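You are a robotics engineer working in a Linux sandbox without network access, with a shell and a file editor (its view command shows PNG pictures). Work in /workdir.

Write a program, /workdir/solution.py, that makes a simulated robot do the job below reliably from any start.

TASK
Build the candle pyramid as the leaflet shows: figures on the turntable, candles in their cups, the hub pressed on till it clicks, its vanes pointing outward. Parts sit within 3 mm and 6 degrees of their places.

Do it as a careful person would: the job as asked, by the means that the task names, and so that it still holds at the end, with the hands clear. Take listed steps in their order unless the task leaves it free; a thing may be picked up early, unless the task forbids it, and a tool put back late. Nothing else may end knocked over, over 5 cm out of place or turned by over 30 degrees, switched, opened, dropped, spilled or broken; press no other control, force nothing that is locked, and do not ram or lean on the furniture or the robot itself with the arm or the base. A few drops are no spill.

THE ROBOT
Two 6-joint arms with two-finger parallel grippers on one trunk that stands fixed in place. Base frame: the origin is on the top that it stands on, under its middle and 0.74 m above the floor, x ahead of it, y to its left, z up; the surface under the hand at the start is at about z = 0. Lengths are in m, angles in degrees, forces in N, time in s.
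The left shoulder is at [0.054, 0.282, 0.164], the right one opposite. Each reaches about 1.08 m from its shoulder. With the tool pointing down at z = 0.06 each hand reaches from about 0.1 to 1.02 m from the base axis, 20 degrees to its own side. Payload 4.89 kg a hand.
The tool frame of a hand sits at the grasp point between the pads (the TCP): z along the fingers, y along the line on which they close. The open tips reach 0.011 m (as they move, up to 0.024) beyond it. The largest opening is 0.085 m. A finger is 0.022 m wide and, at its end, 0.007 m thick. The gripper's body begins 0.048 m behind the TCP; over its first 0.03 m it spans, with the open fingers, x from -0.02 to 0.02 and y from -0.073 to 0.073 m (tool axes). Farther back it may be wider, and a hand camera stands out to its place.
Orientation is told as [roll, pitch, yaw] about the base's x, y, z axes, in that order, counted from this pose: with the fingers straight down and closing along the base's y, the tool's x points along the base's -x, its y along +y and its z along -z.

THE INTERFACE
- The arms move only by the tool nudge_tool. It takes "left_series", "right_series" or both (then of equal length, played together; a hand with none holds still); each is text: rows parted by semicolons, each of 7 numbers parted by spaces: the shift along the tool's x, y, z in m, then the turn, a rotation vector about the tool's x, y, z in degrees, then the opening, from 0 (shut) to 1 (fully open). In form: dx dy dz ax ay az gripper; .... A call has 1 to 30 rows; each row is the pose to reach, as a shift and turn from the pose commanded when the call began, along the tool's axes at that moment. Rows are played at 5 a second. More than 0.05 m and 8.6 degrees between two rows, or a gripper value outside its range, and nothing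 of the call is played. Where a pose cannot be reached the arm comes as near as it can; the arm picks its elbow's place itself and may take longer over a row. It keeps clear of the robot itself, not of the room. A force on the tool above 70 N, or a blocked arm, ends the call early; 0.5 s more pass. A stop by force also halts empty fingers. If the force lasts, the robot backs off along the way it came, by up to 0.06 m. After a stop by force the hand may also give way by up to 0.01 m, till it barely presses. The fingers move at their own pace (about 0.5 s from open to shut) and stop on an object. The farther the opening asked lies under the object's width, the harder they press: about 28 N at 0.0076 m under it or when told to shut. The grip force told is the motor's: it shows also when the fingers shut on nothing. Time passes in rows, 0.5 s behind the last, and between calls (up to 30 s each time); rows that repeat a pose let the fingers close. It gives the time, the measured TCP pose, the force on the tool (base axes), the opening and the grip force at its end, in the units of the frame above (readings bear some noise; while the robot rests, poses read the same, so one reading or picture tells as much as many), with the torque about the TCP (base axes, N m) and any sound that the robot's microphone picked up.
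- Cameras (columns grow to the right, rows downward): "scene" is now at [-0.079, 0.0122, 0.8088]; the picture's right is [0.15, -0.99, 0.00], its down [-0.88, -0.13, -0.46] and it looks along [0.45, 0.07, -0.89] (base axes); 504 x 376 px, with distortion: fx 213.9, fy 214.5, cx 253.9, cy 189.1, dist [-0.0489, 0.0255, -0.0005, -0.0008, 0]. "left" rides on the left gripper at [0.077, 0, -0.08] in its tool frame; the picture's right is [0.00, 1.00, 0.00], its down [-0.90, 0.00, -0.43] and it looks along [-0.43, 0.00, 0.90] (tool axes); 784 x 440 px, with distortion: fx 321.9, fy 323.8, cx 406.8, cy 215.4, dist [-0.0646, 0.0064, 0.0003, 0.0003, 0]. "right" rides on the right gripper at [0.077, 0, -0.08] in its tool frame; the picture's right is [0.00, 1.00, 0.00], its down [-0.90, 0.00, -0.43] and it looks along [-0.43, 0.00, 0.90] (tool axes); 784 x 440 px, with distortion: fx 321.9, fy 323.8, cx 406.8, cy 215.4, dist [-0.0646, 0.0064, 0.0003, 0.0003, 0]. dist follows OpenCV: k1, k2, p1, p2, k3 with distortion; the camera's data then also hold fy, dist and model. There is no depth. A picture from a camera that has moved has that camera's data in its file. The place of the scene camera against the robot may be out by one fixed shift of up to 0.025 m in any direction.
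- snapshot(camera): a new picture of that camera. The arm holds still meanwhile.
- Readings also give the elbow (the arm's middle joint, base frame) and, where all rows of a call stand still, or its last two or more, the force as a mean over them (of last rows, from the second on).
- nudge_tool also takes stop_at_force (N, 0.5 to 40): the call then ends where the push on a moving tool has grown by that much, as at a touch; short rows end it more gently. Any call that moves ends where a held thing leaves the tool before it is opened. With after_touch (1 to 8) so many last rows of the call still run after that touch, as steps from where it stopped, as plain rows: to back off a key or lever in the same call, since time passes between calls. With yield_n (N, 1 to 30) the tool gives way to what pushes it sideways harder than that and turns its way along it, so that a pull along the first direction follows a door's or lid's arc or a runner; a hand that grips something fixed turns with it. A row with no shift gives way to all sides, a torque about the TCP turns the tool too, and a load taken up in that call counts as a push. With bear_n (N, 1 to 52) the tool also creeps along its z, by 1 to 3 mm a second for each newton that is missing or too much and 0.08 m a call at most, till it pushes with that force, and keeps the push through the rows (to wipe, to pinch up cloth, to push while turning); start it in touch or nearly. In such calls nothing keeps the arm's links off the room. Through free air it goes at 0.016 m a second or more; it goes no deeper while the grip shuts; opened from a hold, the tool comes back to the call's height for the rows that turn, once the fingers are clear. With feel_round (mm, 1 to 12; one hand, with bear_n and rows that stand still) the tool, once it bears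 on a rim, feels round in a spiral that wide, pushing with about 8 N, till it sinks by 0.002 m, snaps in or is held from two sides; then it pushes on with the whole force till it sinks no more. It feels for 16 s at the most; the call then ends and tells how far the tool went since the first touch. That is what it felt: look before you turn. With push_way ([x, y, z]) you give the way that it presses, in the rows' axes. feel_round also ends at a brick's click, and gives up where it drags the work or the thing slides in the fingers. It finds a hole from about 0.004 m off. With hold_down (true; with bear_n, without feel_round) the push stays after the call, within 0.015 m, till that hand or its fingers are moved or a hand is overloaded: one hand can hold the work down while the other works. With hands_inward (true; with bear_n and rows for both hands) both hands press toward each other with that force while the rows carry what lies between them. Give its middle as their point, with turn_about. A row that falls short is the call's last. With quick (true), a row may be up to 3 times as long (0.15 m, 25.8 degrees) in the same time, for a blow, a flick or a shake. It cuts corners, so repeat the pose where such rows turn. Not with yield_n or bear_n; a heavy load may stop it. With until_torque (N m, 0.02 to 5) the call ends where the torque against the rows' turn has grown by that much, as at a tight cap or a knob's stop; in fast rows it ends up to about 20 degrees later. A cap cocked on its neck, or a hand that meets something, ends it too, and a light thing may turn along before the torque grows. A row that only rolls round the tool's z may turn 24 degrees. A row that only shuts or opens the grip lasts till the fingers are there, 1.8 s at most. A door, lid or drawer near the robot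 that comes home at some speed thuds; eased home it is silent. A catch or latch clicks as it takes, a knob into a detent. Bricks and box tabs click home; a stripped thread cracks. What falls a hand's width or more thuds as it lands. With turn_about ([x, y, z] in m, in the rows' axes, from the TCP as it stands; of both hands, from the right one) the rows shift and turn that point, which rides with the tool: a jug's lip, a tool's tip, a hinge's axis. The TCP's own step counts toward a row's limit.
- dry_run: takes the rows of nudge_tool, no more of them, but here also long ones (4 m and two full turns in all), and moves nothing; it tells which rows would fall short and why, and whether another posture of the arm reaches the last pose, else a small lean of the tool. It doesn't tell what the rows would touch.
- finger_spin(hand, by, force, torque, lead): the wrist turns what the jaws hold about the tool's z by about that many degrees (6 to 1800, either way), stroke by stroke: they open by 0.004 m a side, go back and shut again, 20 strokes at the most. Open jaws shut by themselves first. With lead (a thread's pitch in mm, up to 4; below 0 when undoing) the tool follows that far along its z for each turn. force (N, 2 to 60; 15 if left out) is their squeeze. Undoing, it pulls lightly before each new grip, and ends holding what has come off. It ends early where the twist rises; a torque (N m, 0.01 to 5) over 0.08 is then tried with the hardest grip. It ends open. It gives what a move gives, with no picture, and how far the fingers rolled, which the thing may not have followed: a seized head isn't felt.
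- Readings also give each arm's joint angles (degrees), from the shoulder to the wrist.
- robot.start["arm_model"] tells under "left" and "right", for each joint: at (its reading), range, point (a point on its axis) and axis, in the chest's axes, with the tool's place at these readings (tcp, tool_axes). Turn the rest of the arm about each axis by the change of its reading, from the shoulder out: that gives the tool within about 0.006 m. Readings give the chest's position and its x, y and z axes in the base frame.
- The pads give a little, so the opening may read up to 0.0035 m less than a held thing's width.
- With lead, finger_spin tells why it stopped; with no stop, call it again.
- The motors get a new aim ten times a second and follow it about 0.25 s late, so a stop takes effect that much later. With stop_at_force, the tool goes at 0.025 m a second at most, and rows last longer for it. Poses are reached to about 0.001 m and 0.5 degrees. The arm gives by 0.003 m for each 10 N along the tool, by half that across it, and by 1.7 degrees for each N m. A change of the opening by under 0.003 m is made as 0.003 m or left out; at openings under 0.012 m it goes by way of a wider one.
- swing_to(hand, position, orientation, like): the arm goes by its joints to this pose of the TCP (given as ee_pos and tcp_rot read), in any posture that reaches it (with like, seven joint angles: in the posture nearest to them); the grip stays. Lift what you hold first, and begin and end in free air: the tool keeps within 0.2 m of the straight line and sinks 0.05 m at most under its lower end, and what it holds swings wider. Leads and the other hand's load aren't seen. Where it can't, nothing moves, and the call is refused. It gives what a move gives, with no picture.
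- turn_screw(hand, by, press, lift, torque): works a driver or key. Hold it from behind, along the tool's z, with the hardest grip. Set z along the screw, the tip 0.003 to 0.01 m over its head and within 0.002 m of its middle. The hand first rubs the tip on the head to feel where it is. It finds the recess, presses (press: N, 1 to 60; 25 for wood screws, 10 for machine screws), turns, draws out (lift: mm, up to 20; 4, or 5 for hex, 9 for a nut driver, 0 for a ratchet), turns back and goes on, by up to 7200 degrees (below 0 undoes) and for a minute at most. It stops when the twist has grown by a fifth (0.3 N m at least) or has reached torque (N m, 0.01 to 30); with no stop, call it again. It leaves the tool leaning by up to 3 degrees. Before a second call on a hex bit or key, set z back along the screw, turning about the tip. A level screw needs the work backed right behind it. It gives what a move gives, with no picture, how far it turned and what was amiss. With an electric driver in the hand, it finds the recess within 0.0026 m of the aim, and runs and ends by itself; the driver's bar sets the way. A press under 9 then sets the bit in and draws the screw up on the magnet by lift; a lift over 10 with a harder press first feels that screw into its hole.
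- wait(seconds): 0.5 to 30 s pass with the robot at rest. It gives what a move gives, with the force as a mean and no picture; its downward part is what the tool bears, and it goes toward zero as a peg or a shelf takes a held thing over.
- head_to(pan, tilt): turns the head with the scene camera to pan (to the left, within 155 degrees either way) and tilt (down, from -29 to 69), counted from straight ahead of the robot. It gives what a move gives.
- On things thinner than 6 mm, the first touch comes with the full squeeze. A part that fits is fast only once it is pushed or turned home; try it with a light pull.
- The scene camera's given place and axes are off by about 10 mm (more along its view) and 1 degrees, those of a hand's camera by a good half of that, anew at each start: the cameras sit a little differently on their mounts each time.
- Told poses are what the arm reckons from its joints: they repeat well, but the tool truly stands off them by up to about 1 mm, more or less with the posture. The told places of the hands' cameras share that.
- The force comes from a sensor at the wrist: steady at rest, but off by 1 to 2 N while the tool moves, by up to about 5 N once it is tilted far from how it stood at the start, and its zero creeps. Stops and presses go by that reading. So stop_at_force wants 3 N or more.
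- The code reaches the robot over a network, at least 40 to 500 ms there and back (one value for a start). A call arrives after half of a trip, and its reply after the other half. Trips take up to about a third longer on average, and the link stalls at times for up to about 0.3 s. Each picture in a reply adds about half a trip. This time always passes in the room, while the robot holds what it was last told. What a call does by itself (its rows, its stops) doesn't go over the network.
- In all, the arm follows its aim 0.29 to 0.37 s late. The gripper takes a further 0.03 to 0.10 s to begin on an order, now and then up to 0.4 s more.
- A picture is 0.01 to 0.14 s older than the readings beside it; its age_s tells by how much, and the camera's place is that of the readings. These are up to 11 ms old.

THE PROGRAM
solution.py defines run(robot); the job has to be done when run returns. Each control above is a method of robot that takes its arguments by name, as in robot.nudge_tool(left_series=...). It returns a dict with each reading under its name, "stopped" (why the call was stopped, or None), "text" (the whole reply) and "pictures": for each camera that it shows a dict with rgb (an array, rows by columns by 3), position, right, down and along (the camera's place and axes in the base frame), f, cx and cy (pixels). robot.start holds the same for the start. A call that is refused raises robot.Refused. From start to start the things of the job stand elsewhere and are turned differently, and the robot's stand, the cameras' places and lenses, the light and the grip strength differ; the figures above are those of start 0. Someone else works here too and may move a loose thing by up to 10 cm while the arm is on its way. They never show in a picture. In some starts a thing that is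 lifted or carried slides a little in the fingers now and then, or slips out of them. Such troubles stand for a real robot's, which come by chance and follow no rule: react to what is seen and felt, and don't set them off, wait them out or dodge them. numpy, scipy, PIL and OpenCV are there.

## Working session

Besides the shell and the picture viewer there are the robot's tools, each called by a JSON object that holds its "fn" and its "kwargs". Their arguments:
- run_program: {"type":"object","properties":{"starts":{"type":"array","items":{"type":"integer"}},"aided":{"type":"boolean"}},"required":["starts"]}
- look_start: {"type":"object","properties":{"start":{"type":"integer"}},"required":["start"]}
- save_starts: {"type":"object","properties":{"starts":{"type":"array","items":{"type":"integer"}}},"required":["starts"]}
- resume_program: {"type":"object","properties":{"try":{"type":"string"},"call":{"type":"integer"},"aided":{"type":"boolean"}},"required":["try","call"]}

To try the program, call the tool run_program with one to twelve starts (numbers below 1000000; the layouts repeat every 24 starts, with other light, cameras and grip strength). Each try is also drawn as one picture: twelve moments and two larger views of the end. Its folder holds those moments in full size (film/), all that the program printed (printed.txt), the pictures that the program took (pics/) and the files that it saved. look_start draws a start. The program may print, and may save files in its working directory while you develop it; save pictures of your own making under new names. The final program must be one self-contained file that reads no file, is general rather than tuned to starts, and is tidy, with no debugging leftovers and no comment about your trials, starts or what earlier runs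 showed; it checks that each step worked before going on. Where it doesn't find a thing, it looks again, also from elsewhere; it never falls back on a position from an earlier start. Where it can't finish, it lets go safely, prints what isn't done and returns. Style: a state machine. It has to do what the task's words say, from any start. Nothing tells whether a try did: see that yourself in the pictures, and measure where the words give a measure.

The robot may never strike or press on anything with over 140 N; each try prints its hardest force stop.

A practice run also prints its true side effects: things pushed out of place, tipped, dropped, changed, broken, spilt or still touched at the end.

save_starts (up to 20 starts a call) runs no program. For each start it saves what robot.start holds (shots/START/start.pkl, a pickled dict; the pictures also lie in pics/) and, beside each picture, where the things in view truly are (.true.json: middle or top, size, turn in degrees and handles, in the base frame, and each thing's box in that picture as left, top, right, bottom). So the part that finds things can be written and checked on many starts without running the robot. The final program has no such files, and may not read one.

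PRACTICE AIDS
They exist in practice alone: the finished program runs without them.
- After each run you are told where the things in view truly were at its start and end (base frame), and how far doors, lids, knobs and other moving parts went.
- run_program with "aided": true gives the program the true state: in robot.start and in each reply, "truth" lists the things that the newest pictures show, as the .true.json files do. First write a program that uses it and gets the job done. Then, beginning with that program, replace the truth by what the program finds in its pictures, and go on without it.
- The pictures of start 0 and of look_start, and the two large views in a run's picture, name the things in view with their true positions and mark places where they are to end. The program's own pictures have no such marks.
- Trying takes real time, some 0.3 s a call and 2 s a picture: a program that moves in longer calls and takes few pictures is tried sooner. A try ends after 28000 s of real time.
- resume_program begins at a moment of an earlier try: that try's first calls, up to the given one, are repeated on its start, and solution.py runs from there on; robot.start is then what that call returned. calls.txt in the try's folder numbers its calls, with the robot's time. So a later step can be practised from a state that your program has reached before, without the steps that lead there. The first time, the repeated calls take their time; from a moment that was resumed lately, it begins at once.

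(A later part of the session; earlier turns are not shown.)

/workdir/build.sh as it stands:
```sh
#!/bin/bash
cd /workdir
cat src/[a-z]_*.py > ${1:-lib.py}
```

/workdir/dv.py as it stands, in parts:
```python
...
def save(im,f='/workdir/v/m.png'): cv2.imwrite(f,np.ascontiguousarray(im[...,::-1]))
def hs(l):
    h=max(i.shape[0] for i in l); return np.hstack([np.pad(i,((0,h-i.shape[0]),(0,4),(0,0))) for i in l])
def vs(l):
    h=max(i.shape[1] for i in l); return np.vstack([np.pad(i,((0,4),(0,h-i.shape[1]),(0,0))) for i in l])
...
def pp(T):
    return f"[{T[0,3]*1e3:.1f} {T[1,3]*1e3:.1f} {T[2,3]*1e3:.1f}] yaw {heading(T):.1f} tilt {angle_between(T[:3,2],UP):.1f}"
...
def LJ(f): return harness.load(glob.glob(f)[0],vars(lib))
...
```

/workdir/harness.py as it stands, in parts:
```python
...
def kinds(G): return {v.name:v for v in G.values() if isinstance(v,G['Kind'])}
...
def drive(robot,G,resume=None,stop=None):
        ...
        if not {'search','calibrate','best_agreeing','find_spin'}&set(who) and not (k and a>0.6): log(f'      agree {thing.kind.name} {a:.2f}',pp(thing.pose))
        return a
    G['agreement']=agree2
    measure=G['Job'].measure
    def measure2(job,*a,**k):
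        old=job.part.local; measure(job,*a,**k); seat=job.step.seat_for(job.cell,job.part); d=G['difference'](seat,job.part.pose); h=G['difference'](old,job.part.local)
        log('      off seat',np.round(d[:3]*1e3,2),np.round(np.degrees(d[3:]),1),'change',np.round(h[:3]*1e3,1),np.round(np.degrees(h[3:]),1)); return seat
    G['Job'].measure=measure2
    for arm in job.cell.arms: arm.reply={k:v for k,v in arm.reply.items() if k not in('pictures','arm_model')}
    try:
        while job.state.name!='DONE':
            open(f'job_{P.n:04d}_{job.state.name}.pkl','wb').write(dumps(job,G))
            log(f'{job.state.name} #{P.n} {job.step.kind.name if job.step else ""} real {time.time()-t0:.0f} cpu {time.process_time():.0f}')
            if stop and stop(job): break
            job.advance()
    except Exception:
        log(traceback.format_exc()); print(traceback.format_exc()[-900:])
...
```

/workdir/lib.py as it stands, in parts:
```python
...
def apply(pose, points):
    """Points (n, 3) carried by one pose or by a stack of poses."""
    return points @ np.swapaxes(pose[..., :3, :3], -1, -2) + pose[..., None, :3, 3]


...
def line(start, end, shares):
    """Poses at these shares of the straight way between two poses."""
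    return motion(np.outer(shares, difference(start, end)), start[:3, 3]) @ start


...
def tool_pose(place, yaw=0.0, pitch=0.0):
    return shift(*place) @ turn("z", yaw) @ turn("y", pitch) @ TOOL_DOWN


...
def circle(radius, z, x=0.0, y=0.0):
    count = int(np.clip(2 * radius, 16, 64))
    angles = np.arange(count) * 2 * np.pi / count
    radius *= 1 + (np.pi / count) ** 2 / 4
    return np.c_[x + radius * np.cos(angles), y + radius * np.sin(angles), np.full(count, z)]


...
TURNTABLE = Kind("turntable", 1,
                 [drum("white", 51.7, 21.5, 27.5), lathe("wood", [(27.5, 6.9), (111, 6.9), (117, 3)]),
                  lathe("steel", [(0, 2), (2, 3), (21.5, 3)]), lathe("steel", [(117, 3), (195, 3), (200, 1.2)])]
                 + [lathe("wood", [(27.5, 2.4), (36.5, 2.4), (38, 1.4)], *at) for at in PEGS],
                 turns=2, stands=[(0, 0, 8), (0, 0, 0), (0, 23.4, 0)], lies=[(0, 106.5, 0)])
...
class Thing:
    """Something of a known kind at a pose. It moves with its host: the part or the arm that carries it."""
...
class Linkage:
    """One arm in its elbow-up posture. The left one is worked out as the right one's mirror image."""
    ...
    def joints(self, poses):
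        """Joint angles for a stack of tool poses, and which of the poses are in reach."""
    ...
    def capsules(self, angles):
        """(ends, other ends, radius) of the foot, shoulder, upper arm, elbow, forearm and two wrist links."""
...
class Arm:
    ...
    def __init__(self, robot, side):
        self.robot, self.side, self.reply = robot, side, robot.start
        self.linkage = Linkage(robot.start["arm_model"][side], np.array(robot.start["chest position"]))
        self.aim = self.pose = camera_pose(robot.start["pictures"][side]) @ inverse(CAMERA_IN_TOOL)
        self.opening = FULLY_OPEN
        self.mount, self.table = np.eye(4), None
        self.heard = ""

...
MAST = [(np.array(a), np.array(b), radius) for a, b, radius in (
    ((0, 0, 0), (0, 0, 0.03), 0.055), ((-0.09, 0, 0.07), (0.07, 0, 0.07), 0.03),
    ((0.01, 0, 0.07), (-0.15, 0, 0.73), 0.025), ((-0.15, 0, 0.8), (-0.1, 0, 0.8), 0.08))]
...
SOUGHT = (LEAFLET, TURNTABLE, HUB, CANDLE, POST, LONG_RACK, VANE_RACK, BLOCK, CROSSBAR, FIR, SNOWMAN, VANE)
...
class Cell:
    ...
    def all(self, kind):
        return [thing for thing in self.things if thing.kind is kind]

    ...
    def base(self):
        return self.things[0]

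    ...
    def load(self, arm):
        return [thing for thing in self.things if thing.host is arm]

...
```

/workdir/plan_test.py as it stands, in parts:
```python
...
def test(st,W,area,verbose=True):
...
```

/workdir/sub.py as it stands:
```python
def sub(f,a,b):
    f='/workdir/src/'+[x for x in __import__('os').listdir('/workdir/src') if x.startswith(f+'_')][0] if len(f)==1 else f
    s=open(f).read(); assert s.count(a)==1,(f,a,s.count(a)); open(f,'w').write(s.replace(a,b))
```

```bash
cd /workdir; cat dv.py inv.py plan_test.py; ls runs v | head -150
```

```text
import pickle,glob,time,sys
from lib import *
import lib
np.set_printoptions(suppress=True,precision=4,linewidth=200)
def mount0(side):
    x=np.load('/workdir/cal0.npy'); m=x[:6] if side=='left' else x[6:12]
    return motion(m,np.zeros(3))
def raw(f):
    d=pickle.load(open(f,'rb')); side=list(d['pictures'])[0]; return d,side,d['pictures'][side]
_T={}
def ld(f,mount=None,table=None):
    d,side,p=raw(f)
    if mount is None: mount=mount0(side)
    if table is None:
        if side not in _T: _T[side]=table_tint(raw(sorted(glob.glob(f'/workdir/runs/005_start0/base_{side}*.pkl'))[0])[2]['rgb'])
        table=_T[side]
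    s=Shot(p,mount,table,[]); s.rgb=p['rgb']; s.d=d; s.side=side; return s
def save(im,f='/workdir/v/m.png'): cv2.imwrite(f,np.ascontiguousarray(im[...,::-1]))
def hs(l):
    h=max(i.shape[0] for i in l); return np.hstack([np.pad(i,((0,h-i.shape[0]),(0,4),(0,0))) for i in l])
def vs(l):
    h=max(i.shape[1] for i in l); return np.vstack([np.pad(i,((0,4),(0,h-i.shape[1]),(0,0))) for i in l])
def overlay(shot,things,others=(),scale=3,box=None,pad=15,found=True,size=None):
    E=[Edges(shot,t,others,2) for t in things]
    P=[shot.project(apply(e.thing.pose,e.points)) for e in E]
    A=np.concatenate(P+[np.zeros((0,2))])
    if box is None: box=[*np.maximum(A.min(0)-pad,0).astype(int),*np.minimum(A.max(0)+pad,shot.size).astype(int)] if len(A) else [0,0,*shot.size]
    if size: scale=min(size[0]/(box[2]-box[0]),size[1]/(box[3]-box[1]))
    rgb=getattr(shot,'rgb',None)
    if rgb is None: rgb=shot.image.clip(0,255).astype(np.uint8)
    im=cv2.resize(rgb[box[1]:box[3],box[0]:box[2]],None,fx=scale,fy=scale,interpolation=cv2.INTER_CUBIC)
    f=lambda p:tuple(int(round(v)) for v in (p-box[:2]+0.5)*scale-0.5)
    for e,p in zip(E,P):
        for a,b,w,g in zip(p,e.found,e.weights,e.agreement):
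            cv2.circle(im,f(a),1 if scale>2 else 0,(0,255,255) if g>0.5 else (255,0,255),-1)
    return np.ascontiguousarray(im[::-1,::-1])
def pp(T):
    return f"[{T[0,3]*1e3:.1f} {T[1,3]*1e3:.1f} {T[2,3]*1e3:.1f}] yaw {heading(T):.1f} tilt {angle_between(T[:3,2],UP):.1f}"
def ortho(s,o,ax,ay,w,h,res,step=0.01):
    X,Y=np.meshgrid(np.arange(-w,w,res),np.arange(h[1],h[0],-res))
    uv=s.project(np.array(o)+X[...,None]*np.array(ax)+Y[...,None]*np.array(ay))
    im=sample(s.rgb,uv).copy(); ov=im.copy()
    for k in np.arange(-int(w/step),int(w/step)+1):
        u=int(round((k*step+w)/res)); cv2.line(ov,(u,0),(u,9999),(0,255,255),1); cv2.putText(im,str(int(round(k*step*1000))),(u+1,10),0,0.33,(255,255,0))
    for k in np.arange(int(h[0]/step),int(h[1]/step)+1):
        v=int(round((h[1]-k*step)/res)); cv2.line(ov,(0,v),(9999,v),(0,255,255),1); cv2.putText(im,str(int(round(k*step*1000))),(1,v-1),0,0.33,(255,255,0))
    return cv2.addWeighted(im,0.85,ov,0.15,0)
import harness
def LJ(f): return harness.load(glob.glob(f)[0],vars(lib))
def LS(f):
    d=LJ(f); s=Shot(d['picture'],d['mount'],d['table'],d['hands']); s.rgb=d['picture']['rgb']; s.job=d['job']; s.side=d['side']; s.truth=d['truth']; return s
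def byname(job): 
    for t in job.cell.things: print(t.kind.name,pp(t.pose))
def survey_shots(run):
    job=LJ(f'runs/{run}*/job_*CHOOSE.pkl') if 0 else harness.load(sorted(glob.glob(f'runs/{run}/job_*CHOOSE.pkl'))[0],vars(lib))
    n=sorted(glob.glob(f'runs/{run}/job_*CHOOSE.pkl'))[0].split('_')[-2]
    S=[LS(f) for f in sorted(glob.glob(f'runs/{run}/shot_*.pkl')) if f[-8:-4]<=n]
    for s in S: s.pose=s.told@job.cell.arms[s.side=='left'].mount
    return job,S
def pairs(run):
    """(job after, two shots) for every two-view measurement"""
    fs=sorted(glob.glob(f'runs/{run}*/shot_*.pkl')); N=[int(f[-8:-4]) for f in fs]
    for i in range(len(fs)-1):
        if N[i+1]==N[i]+1: yield N[i],fs[i],fs[i+1]
def pair(run,n,fit=True):
    S=[LS(f'runs/{run}*/shot_{k:04d}.pkl') for k in (n,n+1)]; j=S[1].job; c=j.cell
    if fit:
        G=[t for t in c.things if t.rides_on(c.all(BASE)[0]) and t is not j.part]
        Fit([([s],CAMERA_PLAY) for s in S]+[([t],PLAY.get(t.kind,doubt(.5,.5,1,1))) for t in G]+[([j.part],LOOSE)]).run(G+[j.part],S,c.things,(6,4,2.5,1.5,1.5))
    return j,S
def zoom(s,things,others,at,r,size=380):
    c=s.project(at); r=int(r/length(s.local(at))*322); box=[max(0,int(c[0])-r),max(0,int(c[1])-r),min(784,int(c[0])+r),min(440,int(c[1])+r)]
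    return overlay(s,things,others,box=box,size=(size,size))
from dv import *
import resource
def shots_of(run,n=14):
    S=[LS(f) for f in sorted(glob.glob(f'runs/{run}/shot_*'))[:n]]
    for s in S: s.pose=s.told
    V=[v for v in ([s for s in S if s.side==side] for side in ('right','left')) if v]
    return S,calibrate(V,SURE_TABLE)
NAMES={'pyramid base':BASE,'turntable':TURNTABLE,'turned fir':FIR,'snowman':SNOWMAN,'turned post':POST,'small candle':CANDLE,'crossbar':CROSSBAR,'fan vane':VANE,'fan hub':HUB}
def truth_of(S): return {(NAMES.get(t['name']),tuple(t['centre'])) for s in S for t in s.truth or [] if 'centre' in t}
if __name__=='__main__':
  for run in sys.argv[1:]:
    t0=time.time(); S,B=shots_of(run); c=Cell.__new__(Cell); W=c.things=[B]; A=c.area=table_area(S); o=[]
    for _ in range(2): c.take_stock(S,False); refine_mounts([v for v in ([s for s in S if s.side==x] for x in ('right','left')) if v],W)
    for K in SOUGHT:
        F=c.all(K); o.append(f"{K.name[:6]} {min([agreement(f,S,W) for f in F]+[1]):.2f}"+' MISSING'*(len(F)<K.count))
    print(run,f'{time.time()-t0:.0f}s',resource.getrusage(0).ru_maxrss//1000,'MB','|'.join(o),flush=True)
    pickle.dump(([(w.kind.name,w.pose) for w in W],A),open(f"v/world{int(run.split('start')[1])%24}.pkl",'wb'))
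from dv import *
import harness
K=harness.kinds(vars(lib))
class Fake:
    def __init__(s,st): s.start=pickle.load(open(f'shots/{st%24}/start.pkl','rb'))
rows=[0]
def play(self,poses,**o):
    self.aim=self.pose=poses[-1]; rows[0]+=len(poses); self.reply=dict(self.reply); self.reply[self.side+'_grip_width']=self.opening or getattr(self,'held',0); return True
Arm.play=play; Arm.can_play=lambda s,p:True
def test(st,W,area,verbose=True):
    job=Job(Fake(st)); c=job.cell; c.things=[Thing(K[n],p) for n,p in W]; c.area=area; c.floor=0
    for a in c.arms: a.aim=a.pose=tool_pose(np.array([0.48,-0.24,0.58])*a.linkage.mirror)
    out=[]; T=time.time()
    for step in job.steps:
        job.step=step; t=time.time(); rows[0]=0
        try:
            job.approach(); t1=time.time()-t; a=job.arm; a.aim=a.pose=job.part.pose@job.grasp.tool; a.held=job.grasp.width; a.open_to(0); job.part.attach(a); a.aim=a.pose=shift(z=.04)@a.pose
            job.carry(); w=c.other(a); eye=(w.pose@CAMERA_IN_TOOL)[:3,3]; d=eye-step.seat(c)[:3,3]
            lean=np.degrees(np.arcsin(job.grasp.tool[2,0]))
            out.append(f"{step.kind.name[:4]} {a.side[0]} c{job.grasp.cost:.1f} z{job.grasp.tool[2,3]*1e3:.0f} l{lean:.0f} y{heading(a.pose):.0f} w{length(d)*100:.0f}/{(heading(w.pose)-heading(a.pose))%360:.0f}/{angle_between(d,UP):.0f} {t1:.0f}+{time.time()-t-t1:.0f}s")
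            a.aim=a.pose=job.tool_for(step.seat_for(c,job.part)); job.part.attach(c.all(step.host)[0]); a.open_to(a.width+RELEASE_SPARE); a.aim=a.pose=backed_off(a.pose,STANDOFF)[0]
        except Setback as e:
            out.append(f'{step.kind.name} FAIL {e} {time.time()-t:.0f}s')
            loose=[x for x in c.all(step.kind) if not isinstance(x.host,Thing)]
            if not loose: loose=[Thing(step.kind,shift())]; c.things+=loose
            job.part=loose[0]; job.part.attach(c.all(step.host)[0]); job.part.pose=step.seat(c)
            for a in c.arms: a.aim=a.pose=tool_pose(np.array([0.48,-0.24,0.58])*a.linkage.mirror)
        step.part=job.part
    print(st,f'{time.time()-T:.0f}s',' | '.join(o for o in out if verbose or 'FAIL' in o),flush=True)
if __name__=='__main__':
    for st in map(int,sys.argv[1:]):
        y=0.63 if st in (14,13,7) else 0.53
        test(st,pickle.load(open(f'v/w{st}.pkl','rb')),np.array([[-.08,y-1.19],[.73,y]]))
runs:
003_start0
004_start0
005_start0
006_start0
007_start0
008_start0
009_start0
010_start13
010_start14
010_start20
010_start5
010_start7
010_start9
011_start13
012_start13
013_start13
014_start13
015_start13
016_start13
017_start13
018_start13
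019_start13
020_start25
020_start27
020_start29
020_start30
020_start31
020_start32
020_start33
020_start34
020_start35
021_start24
021_start26
021_start28
021_start36
021_start37
021_start38
021_start39
021_start40
022_start41
022_start42
022_start43
022_start44
022_start45
022_start46
022_start47

v:
a.png
b.png
c.png
cal13.pkl
cal14.pkl
cal20.pkl
cal5.pkl
cal7.pkl
cal9.pkl
m.png
m2.png
o1.txt
o2.txt
scenes0.png
scenes1.png
scenes2.png
scenes3.png
w13.pkl
w14.pkl
w20.pkl
w5.pkl
w7.pkl
w9.pkl
world1.pkl
world10.pkl
world11.pkl
world3.pkl
world5.pkl
world6.pkl
world7.pkl
world8.pkl
world9.pkl
```

```bash
cd /workdir && export OMP_NUM_THREADS=1 && ./build.sh && cat > conv.py <<'E'
from dv import *
import collections
for run in sorted(glob.glob('runs/02[12]_start*')):
    st=int(run.split('start')[1]); job=LJ(run+'/job_*CHOOSE.pkl'); c=job.cell
    cnt=collections.Counter(t.kind.name for t in c.things)
    miss=[(k.name,cnt[k.name]) for k in SOUGHT if cnt[k.name]!=k.count]
    tt=c.all(TURNTABLE)[0]
    print(st,st%24,miss,np.round(c.area.ravel(),2),'base',pp(c.base.pose),'tt',pp(tt.pose))
    pickle.dump(([(w.kind.name,w.pose) for w in c.things],c.area),open(f"v/world{st%24}.pkl",'wb'))
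for L in (1,3,5,6,7,8,9,10,11):
    W,A=pickle.load(open(f'v/world{L}.pkl','rb')); cnt=collections.Counter(n for n,_ in W)
    print(L,[(k.name,cnt[k.name]) for k in SOUGHT if cnt[k.name]!=k.count],np.round(A.ravel(),2),'base',pp(W[0][1]),'tt',pp(dict(W)['turntable']))
E
python conv.py
```

```text
24 0 [('block', 0)] [-0.08 -0.56  0.73  0.63] base [282.1 45.3 -0.2] yaw 9.5 tilt 0.0 tt [260.9 226.0 7.2] yaw -89.6 tilt 0.0
26 2 [] [-0.08 -0.55  0.73  0.63] base [370.8 18.8 0.2] yaw 90.4 tilt 0.0 tt [92.1 122.9 1.0] yaw -105.6 tilt 23.7
28 4 [('vane rack', 1)] [-0.12 -0.65  0.68  0.53] base [305.4 -65.9 0.3] yaw 97.4 tilt 0.0 tt [144.4 206.6 0.8] yaw -89.1 tilt 23.9
36 12 [('block', 0)] [-0.08 -0.66  0.73  0.53] base [303.1 -60.3 -0.1] yaw 80.1 tilt 0.0 tt [220.8 141.3 7.1] yaw 56.7 tilt 0.1
37 13 [] [-0.08 -0.56  0.73  0.63] base [334.2 22.7 0.2] yaw 95.5 tilt 0.0 tt [88.8 169.0 1.2] yaw 82.7 tilt 23.7
38 14 [] [-0.08 -0.56  0.73  0.63] base [260.6 15.3 -0.0] yaw 89.7 tilt 0.0 tt [203.5 251.9 0.6] yaw -132.1 tilt 23.5
39 15 [('block', 0)] [-0.08 -0.66  0.73  0.53] base [291.7 -68.0 -0.3] yaw 97.4 tilt 0.0 tt [274.6 175.8 6.9] yaw 75.3 tilt 0.1
40 16 [] [-0.08 -0.56  0.73  0.63] base [389.2 49.1 0.2] yaw 93.9 tilt 0.0 tt [229.6 329.0 1.2] yaw 157.1 tilt 24.0
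41 17 [] [-0.07 -0.61  0.73  0.58] base [379.5 -29.5 -0.2] yaw 91.5 tilt 0.0 tt [142.6 195.5 0.2] yaw -129.9 tilt 23.6
42 18 [] [-0.08 -0.66  0.73  0.53] base [254.1 -50.2 0.0] yaw 92.5 tilt 0.0 tt [264.5 234.5 0.1] yaw -21.2 tilt 0.2
43 19 [] [-0.08 -0.61  0.73  0.58] base [225.0 -13.5 -0.1] yaw 1.9 tilt 0.0 tt [197.2 286.6 -0.4] yaw -12.6 tilt 0.4
44 20 [] [-0.08 -0.66  0.73  0.53] base [203.4 -82.2 0.2] yaw 89.4 tilt 0.0 tt [84.8 175.4 -0.3] yaw -18.7 tilt 0.2
45 21 [] [-0.13 -0.61  0.68  0.58] base [267.0 -6.7 -0.0] yaw 76.5 tilt 0.0 tt [45.1 162.0 -0.7] yaw 17.9 tilt 0.1
46 22 [('block', 0)] [-0.07 -0.61  0.73  0.58] base [379.6 6.6 -0.2] yaw -1.2 tilt 0.0 tt [140.9 52.2 7.2] yaw -70.2 tilt 0.0
47 23 [] [-0.13 -0.5   0.68  0.68] base [275.5 85.7 0.4] yaw 92.3 tilt 0.0 tt [32.8 152.2 0.2] yaw -18.4 tilt 0.2
1 [] [-0.08 -0.66  0.73  0.53] base [332.9 -75.0 -0.2] yaw 87.7 tilt 0.0 tt [210.2 252.3 -0.5] yaw 56.2 tilt 0.4
3 [('block', 0)] [-0.08 -0.66  0.73  0.53] base [282.5 -72.3 0.1] yaw 94.7 tilt 0.0 tt [169.6 122.6 7.7] yaw 85.8 tilt 0.1
5 [] [-0.08 -0.66  0.73  0.53] base [223.9 -83.5 0.0] yaw 87.7 tilt 0.0 tt [238.5 228.9 -0.2] yaw -56.1 tilt 0.3
6 [] [-0.07 -0.66  0.73  0.53] base [317.6 -62.8 0.0] yaw 88.6 tilt 0.0 tt [197.8 248.0 0.3] yaw 81.0 tilt 0.6
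7 [] [-0.07 -0.56  0.73  0.63] base [340.2 39.7 -0.1] yaw -3.5 tilt 0.0 tt [197.1 297.4 1.2] yaw 103.9 tilt 23.6
8 [] [-0.08 -0.56  0.73  0.63] base [305.9 18.8 -0.2] yaw 89.6 tilt 0.0 tt [51.2 162.9 -0.4] yaw 130.0 tilt 0.2
9 [] [-0.07 -0.66  0.73  0.53] base [313.5 -72.7 0.3] yaw 82.2 tilt 0.0 tt [270.6 403.0 -0.0] yaw -66.3 tilt 0.7
10 [] [-0.12 -0.66  0.68  0.53] base [276.2 -65.1 0.1] yaw 89.7 tilt 0.0 tt [118.3 209.2 -0.8] yaw 80.3 tilt 0.4
11 [] [-0.07 -0.56  0.73  0.63] base [336.1 37.1 -0.3] yaw 98.0 tilt 0.0 tt [131.2 -15.8 -1.0] yaw 96.1 tilt 0.1
```

View /workdir/start0/pics/000_scene.png

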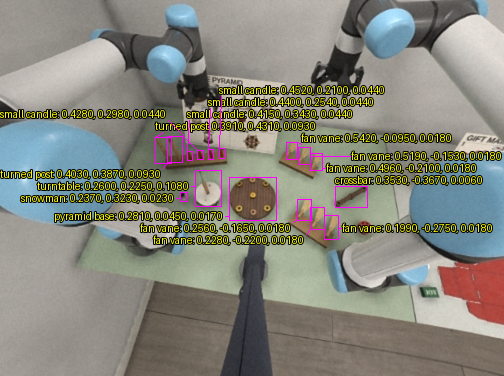

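```bash
cd /workdir && export OMP_NUM_THREADS=1 && python - <<'E'
from sub import sub
s=open('plan_test.py').read()
s=s[:s.index("if __name__")]+'''if __name__=='__main__':
    for st in map(int,sys.argv[1:]):
        test(st,*pickle.load(open(f'v/world{st}.pkl','rb')))
'''
open('plan_test.py','w').write(s)
E
ls shots | tr '\n' ' '
(python plan_test.py 0 1 2 3 4 5 6 7 8 9 10 11 > v/o1.txt 2>&1 &) ; timeout 560 python plan_test.py 12 13 14 15 16 17 18 19 20 21 22 23 > v/o2.txt 2>&1; cat v/o1.txt v/o2.txt | python -c "
import sys
for l in sys.stdin:
    p=l.split(' | '); print(p[0][:75],'|',' | '.join(x for x in p[1:] if 'FAIL' in x).strip())"
```

```text
0 1 10 11 12 13 14 15 16 17 18 19 2 20 21 22 23 3 4 5 6 7 8 9 0 28s turn l c0.1 z186 l-15 y175 w23/95/61 0+1s | 
1 34s turn l c0.5 z186 l-15 y58 w23/257/61 0+1s | 
2 37s turn l c2.2 z105 l-45 y-180 w23/105/61 4+1s | fir FAIL there is no way to take the fir 4s
3 31s turn r c1.1 z186 l-15 y-175 w23/265/61 1+1s | snowman FAIL there is no way to take the snowman 4s
4 37s turn l c2.4 z179 l-60 y127 w27/68/62 3+1s | vane FAIL there is no way to take the vane 1s | vane FAIL there is no way to take the vane 0s
5 40s turn l c0.2 z186 l-15 y13 w23/272/61 0+2s | vane FAIL there is no way to take the vane 1s
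6 29s turn l c0.3 z186 l-15 y29 w23/271/61 0+1s | 
7 34s turn l c2.7 z182 l45 y-138 w23/93/61 3+1s | vane FAIL there is no way to take the vane 1s
8 29s turn l c1.1 z184 l-30 y105 w23/270/61 1+1s | 
9 32s turn l c0.3 z186 l-15 y37 w23/263/61 0+1s | snowman FAIL there is no way to take the snowman 4s
10 26s turntable FAIL there is no way to the seat 2s | candle FAIL there is no way to the seat 3s | candle FAIL there is no way to take the candle 0s
11 29s turntable FAIL there is no way to the seat 1s | 
12 30s turn r c1.1 z186 l-15 y-175 w23/265/61 1+1s | 
13 31s turn l c2.7 z182 l-45 y141 w23/84/61 2+1s | 
14 22s turn l c1.3 z182 l-45 y-0 w23/270/61 1+1s | candle FAIL there is no way to the seat 3s | vane FAIL there is no way to the seat 1s | vane FAIL there is no way to the seat 0s | vane FAIL there is no way to the seat 0s | vane FAIL there is no way to the seat 0s | vane FAIL there is no way to take the vane 0s | vane FAIL there is no way to take the vane 0s
15 33s turn l c1.1 z184 l-30 y52 w23/263/61 1+1s | fir FAIL there is no way to take the fir 3s
16 41s turn l c1.6 z182 l-45 y64 w23/251/61 1+2s | 
17 35s turn l c1.4 z182 l-45 y166 w23/89/61 2+1s | 
18 34s turn l c0.1 z186 l-15 y3 w23/267/61 0+1s | vane FAIL there is no way to take the vane 2s
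19 44s turn l c0.2 z186 l-15 y167 w23/118/61 0+1s | 
20 56s turn r c3.0 z186 l-15 y-136 w23/106/61 3+1s | candle FAIL there is no way to take the candle 10s | vane FAIL there is no way to take the vane 2s
21 24s turn l c1.6 z182 l-45 y31 w23/269/61 1+1s | candle FAIL there is no way to the seat 2s | candle FAIL there is no way to take the candle 0s | vane FAIL there is no way to take the vane 0s
22 30s turntable FAIL there is no way to the seat 1s | 
23 29s turn l c0.6 z186 l-15 y62 w23/268/61 0+1s | snowman FAIL there is no way to take the snowman 4s
```

```bash
cd /workdir && export OMP_NUM_THREADS=1 && cat > top.py <<'E'
from dv import *
import harness
K=harness.kinds(vars(lib))
COL={'wood':(190,150,90),'walnut':(100,60,30),'brass':(220,190,40),'white':(250,250,250),'snow':(230,230,255),'steel':(120,120,140),'black':(0,0,0),'red':(220,0,0),'green':(0,140,0)}
def top(things,area,caps=(),s=620,label=''):
    im=np.full((int(.95*s),int(1.4*s),3),200,np.uint8)
    f=lambda p:np.int32(np.c_[(0.7-p[:,1])*s,(0.8-p[:,0])*s])
    cv2.rectangle(im,*map(tuple,f(area).tolist()),(170,200,160),-1)
    for x in np.arange(-.1,.8,.1): cv2.line(im,*map(tuple,f(np.array([[x,-1],[x,1]])).tolist()),(150,170,150))
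    for x in np.arange(-.7,.8,.1): cv2.line(im,*map(tuple,f(np.array([[-1,x],[1,x]])).tolist()),(150,170,150))
    S=sorted([(apply(t.pose,so.corners),so.colour) for t in things for so in t.kind.solids],key=lambda a:a[0][:,2].max())
    for P,c in S:
        h=cv2.convexHull(f(P)); cv2.fillPoly(im,[h],COL[c]); cv2.polylines(im,[h],True,(60,60,60))
    for y in (.282,-.282): cv2.circle(im,tuple(f(np.array([[.054,y]]))[0].tolist()),2,(0,0,255),-1)
    for a,b,r in caps:
        P=np.concatenate([circle(r*1e3,0)*1e-3+e for e in (a,b)]); cv2.polylines(im,[cv2.convexHull(f(P))],True,(0,60,200))
    cv2.putText(im,label,(5,20),0,.7,(0,0,0),2)
    return im
if __name__=='__main__':
    I=[]
    for L in sys.argv[1:]:
        W,A=pickle.load(open(f'v/world{L}.pkl','rb')); st=pickle.load(open(f'shots/{L}/start.pkl','rb'))
        caps=list(MAST[:3])
        for side in ('left','right'):
            l=Linkage(st['arm_model'][side],np.array(st['chest position'])); caps+=[(a[0],b[0],r) for a,b,r in l.capsules(l.joints(tool_pose(np.array([.45,-.35,.58])*l.mirror)[None])[0])[:2]]
        I.append(top([Thing(K[n],p) for n,p in W],A,caps,s=450,label=L))
    save(vs([hs(I[i:i+3]) for i in range(0,len(I),3)]))
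E
python top.py 2 3 4 5 7 9 10 14 15 20 21 23
```

```text
(no output)
```

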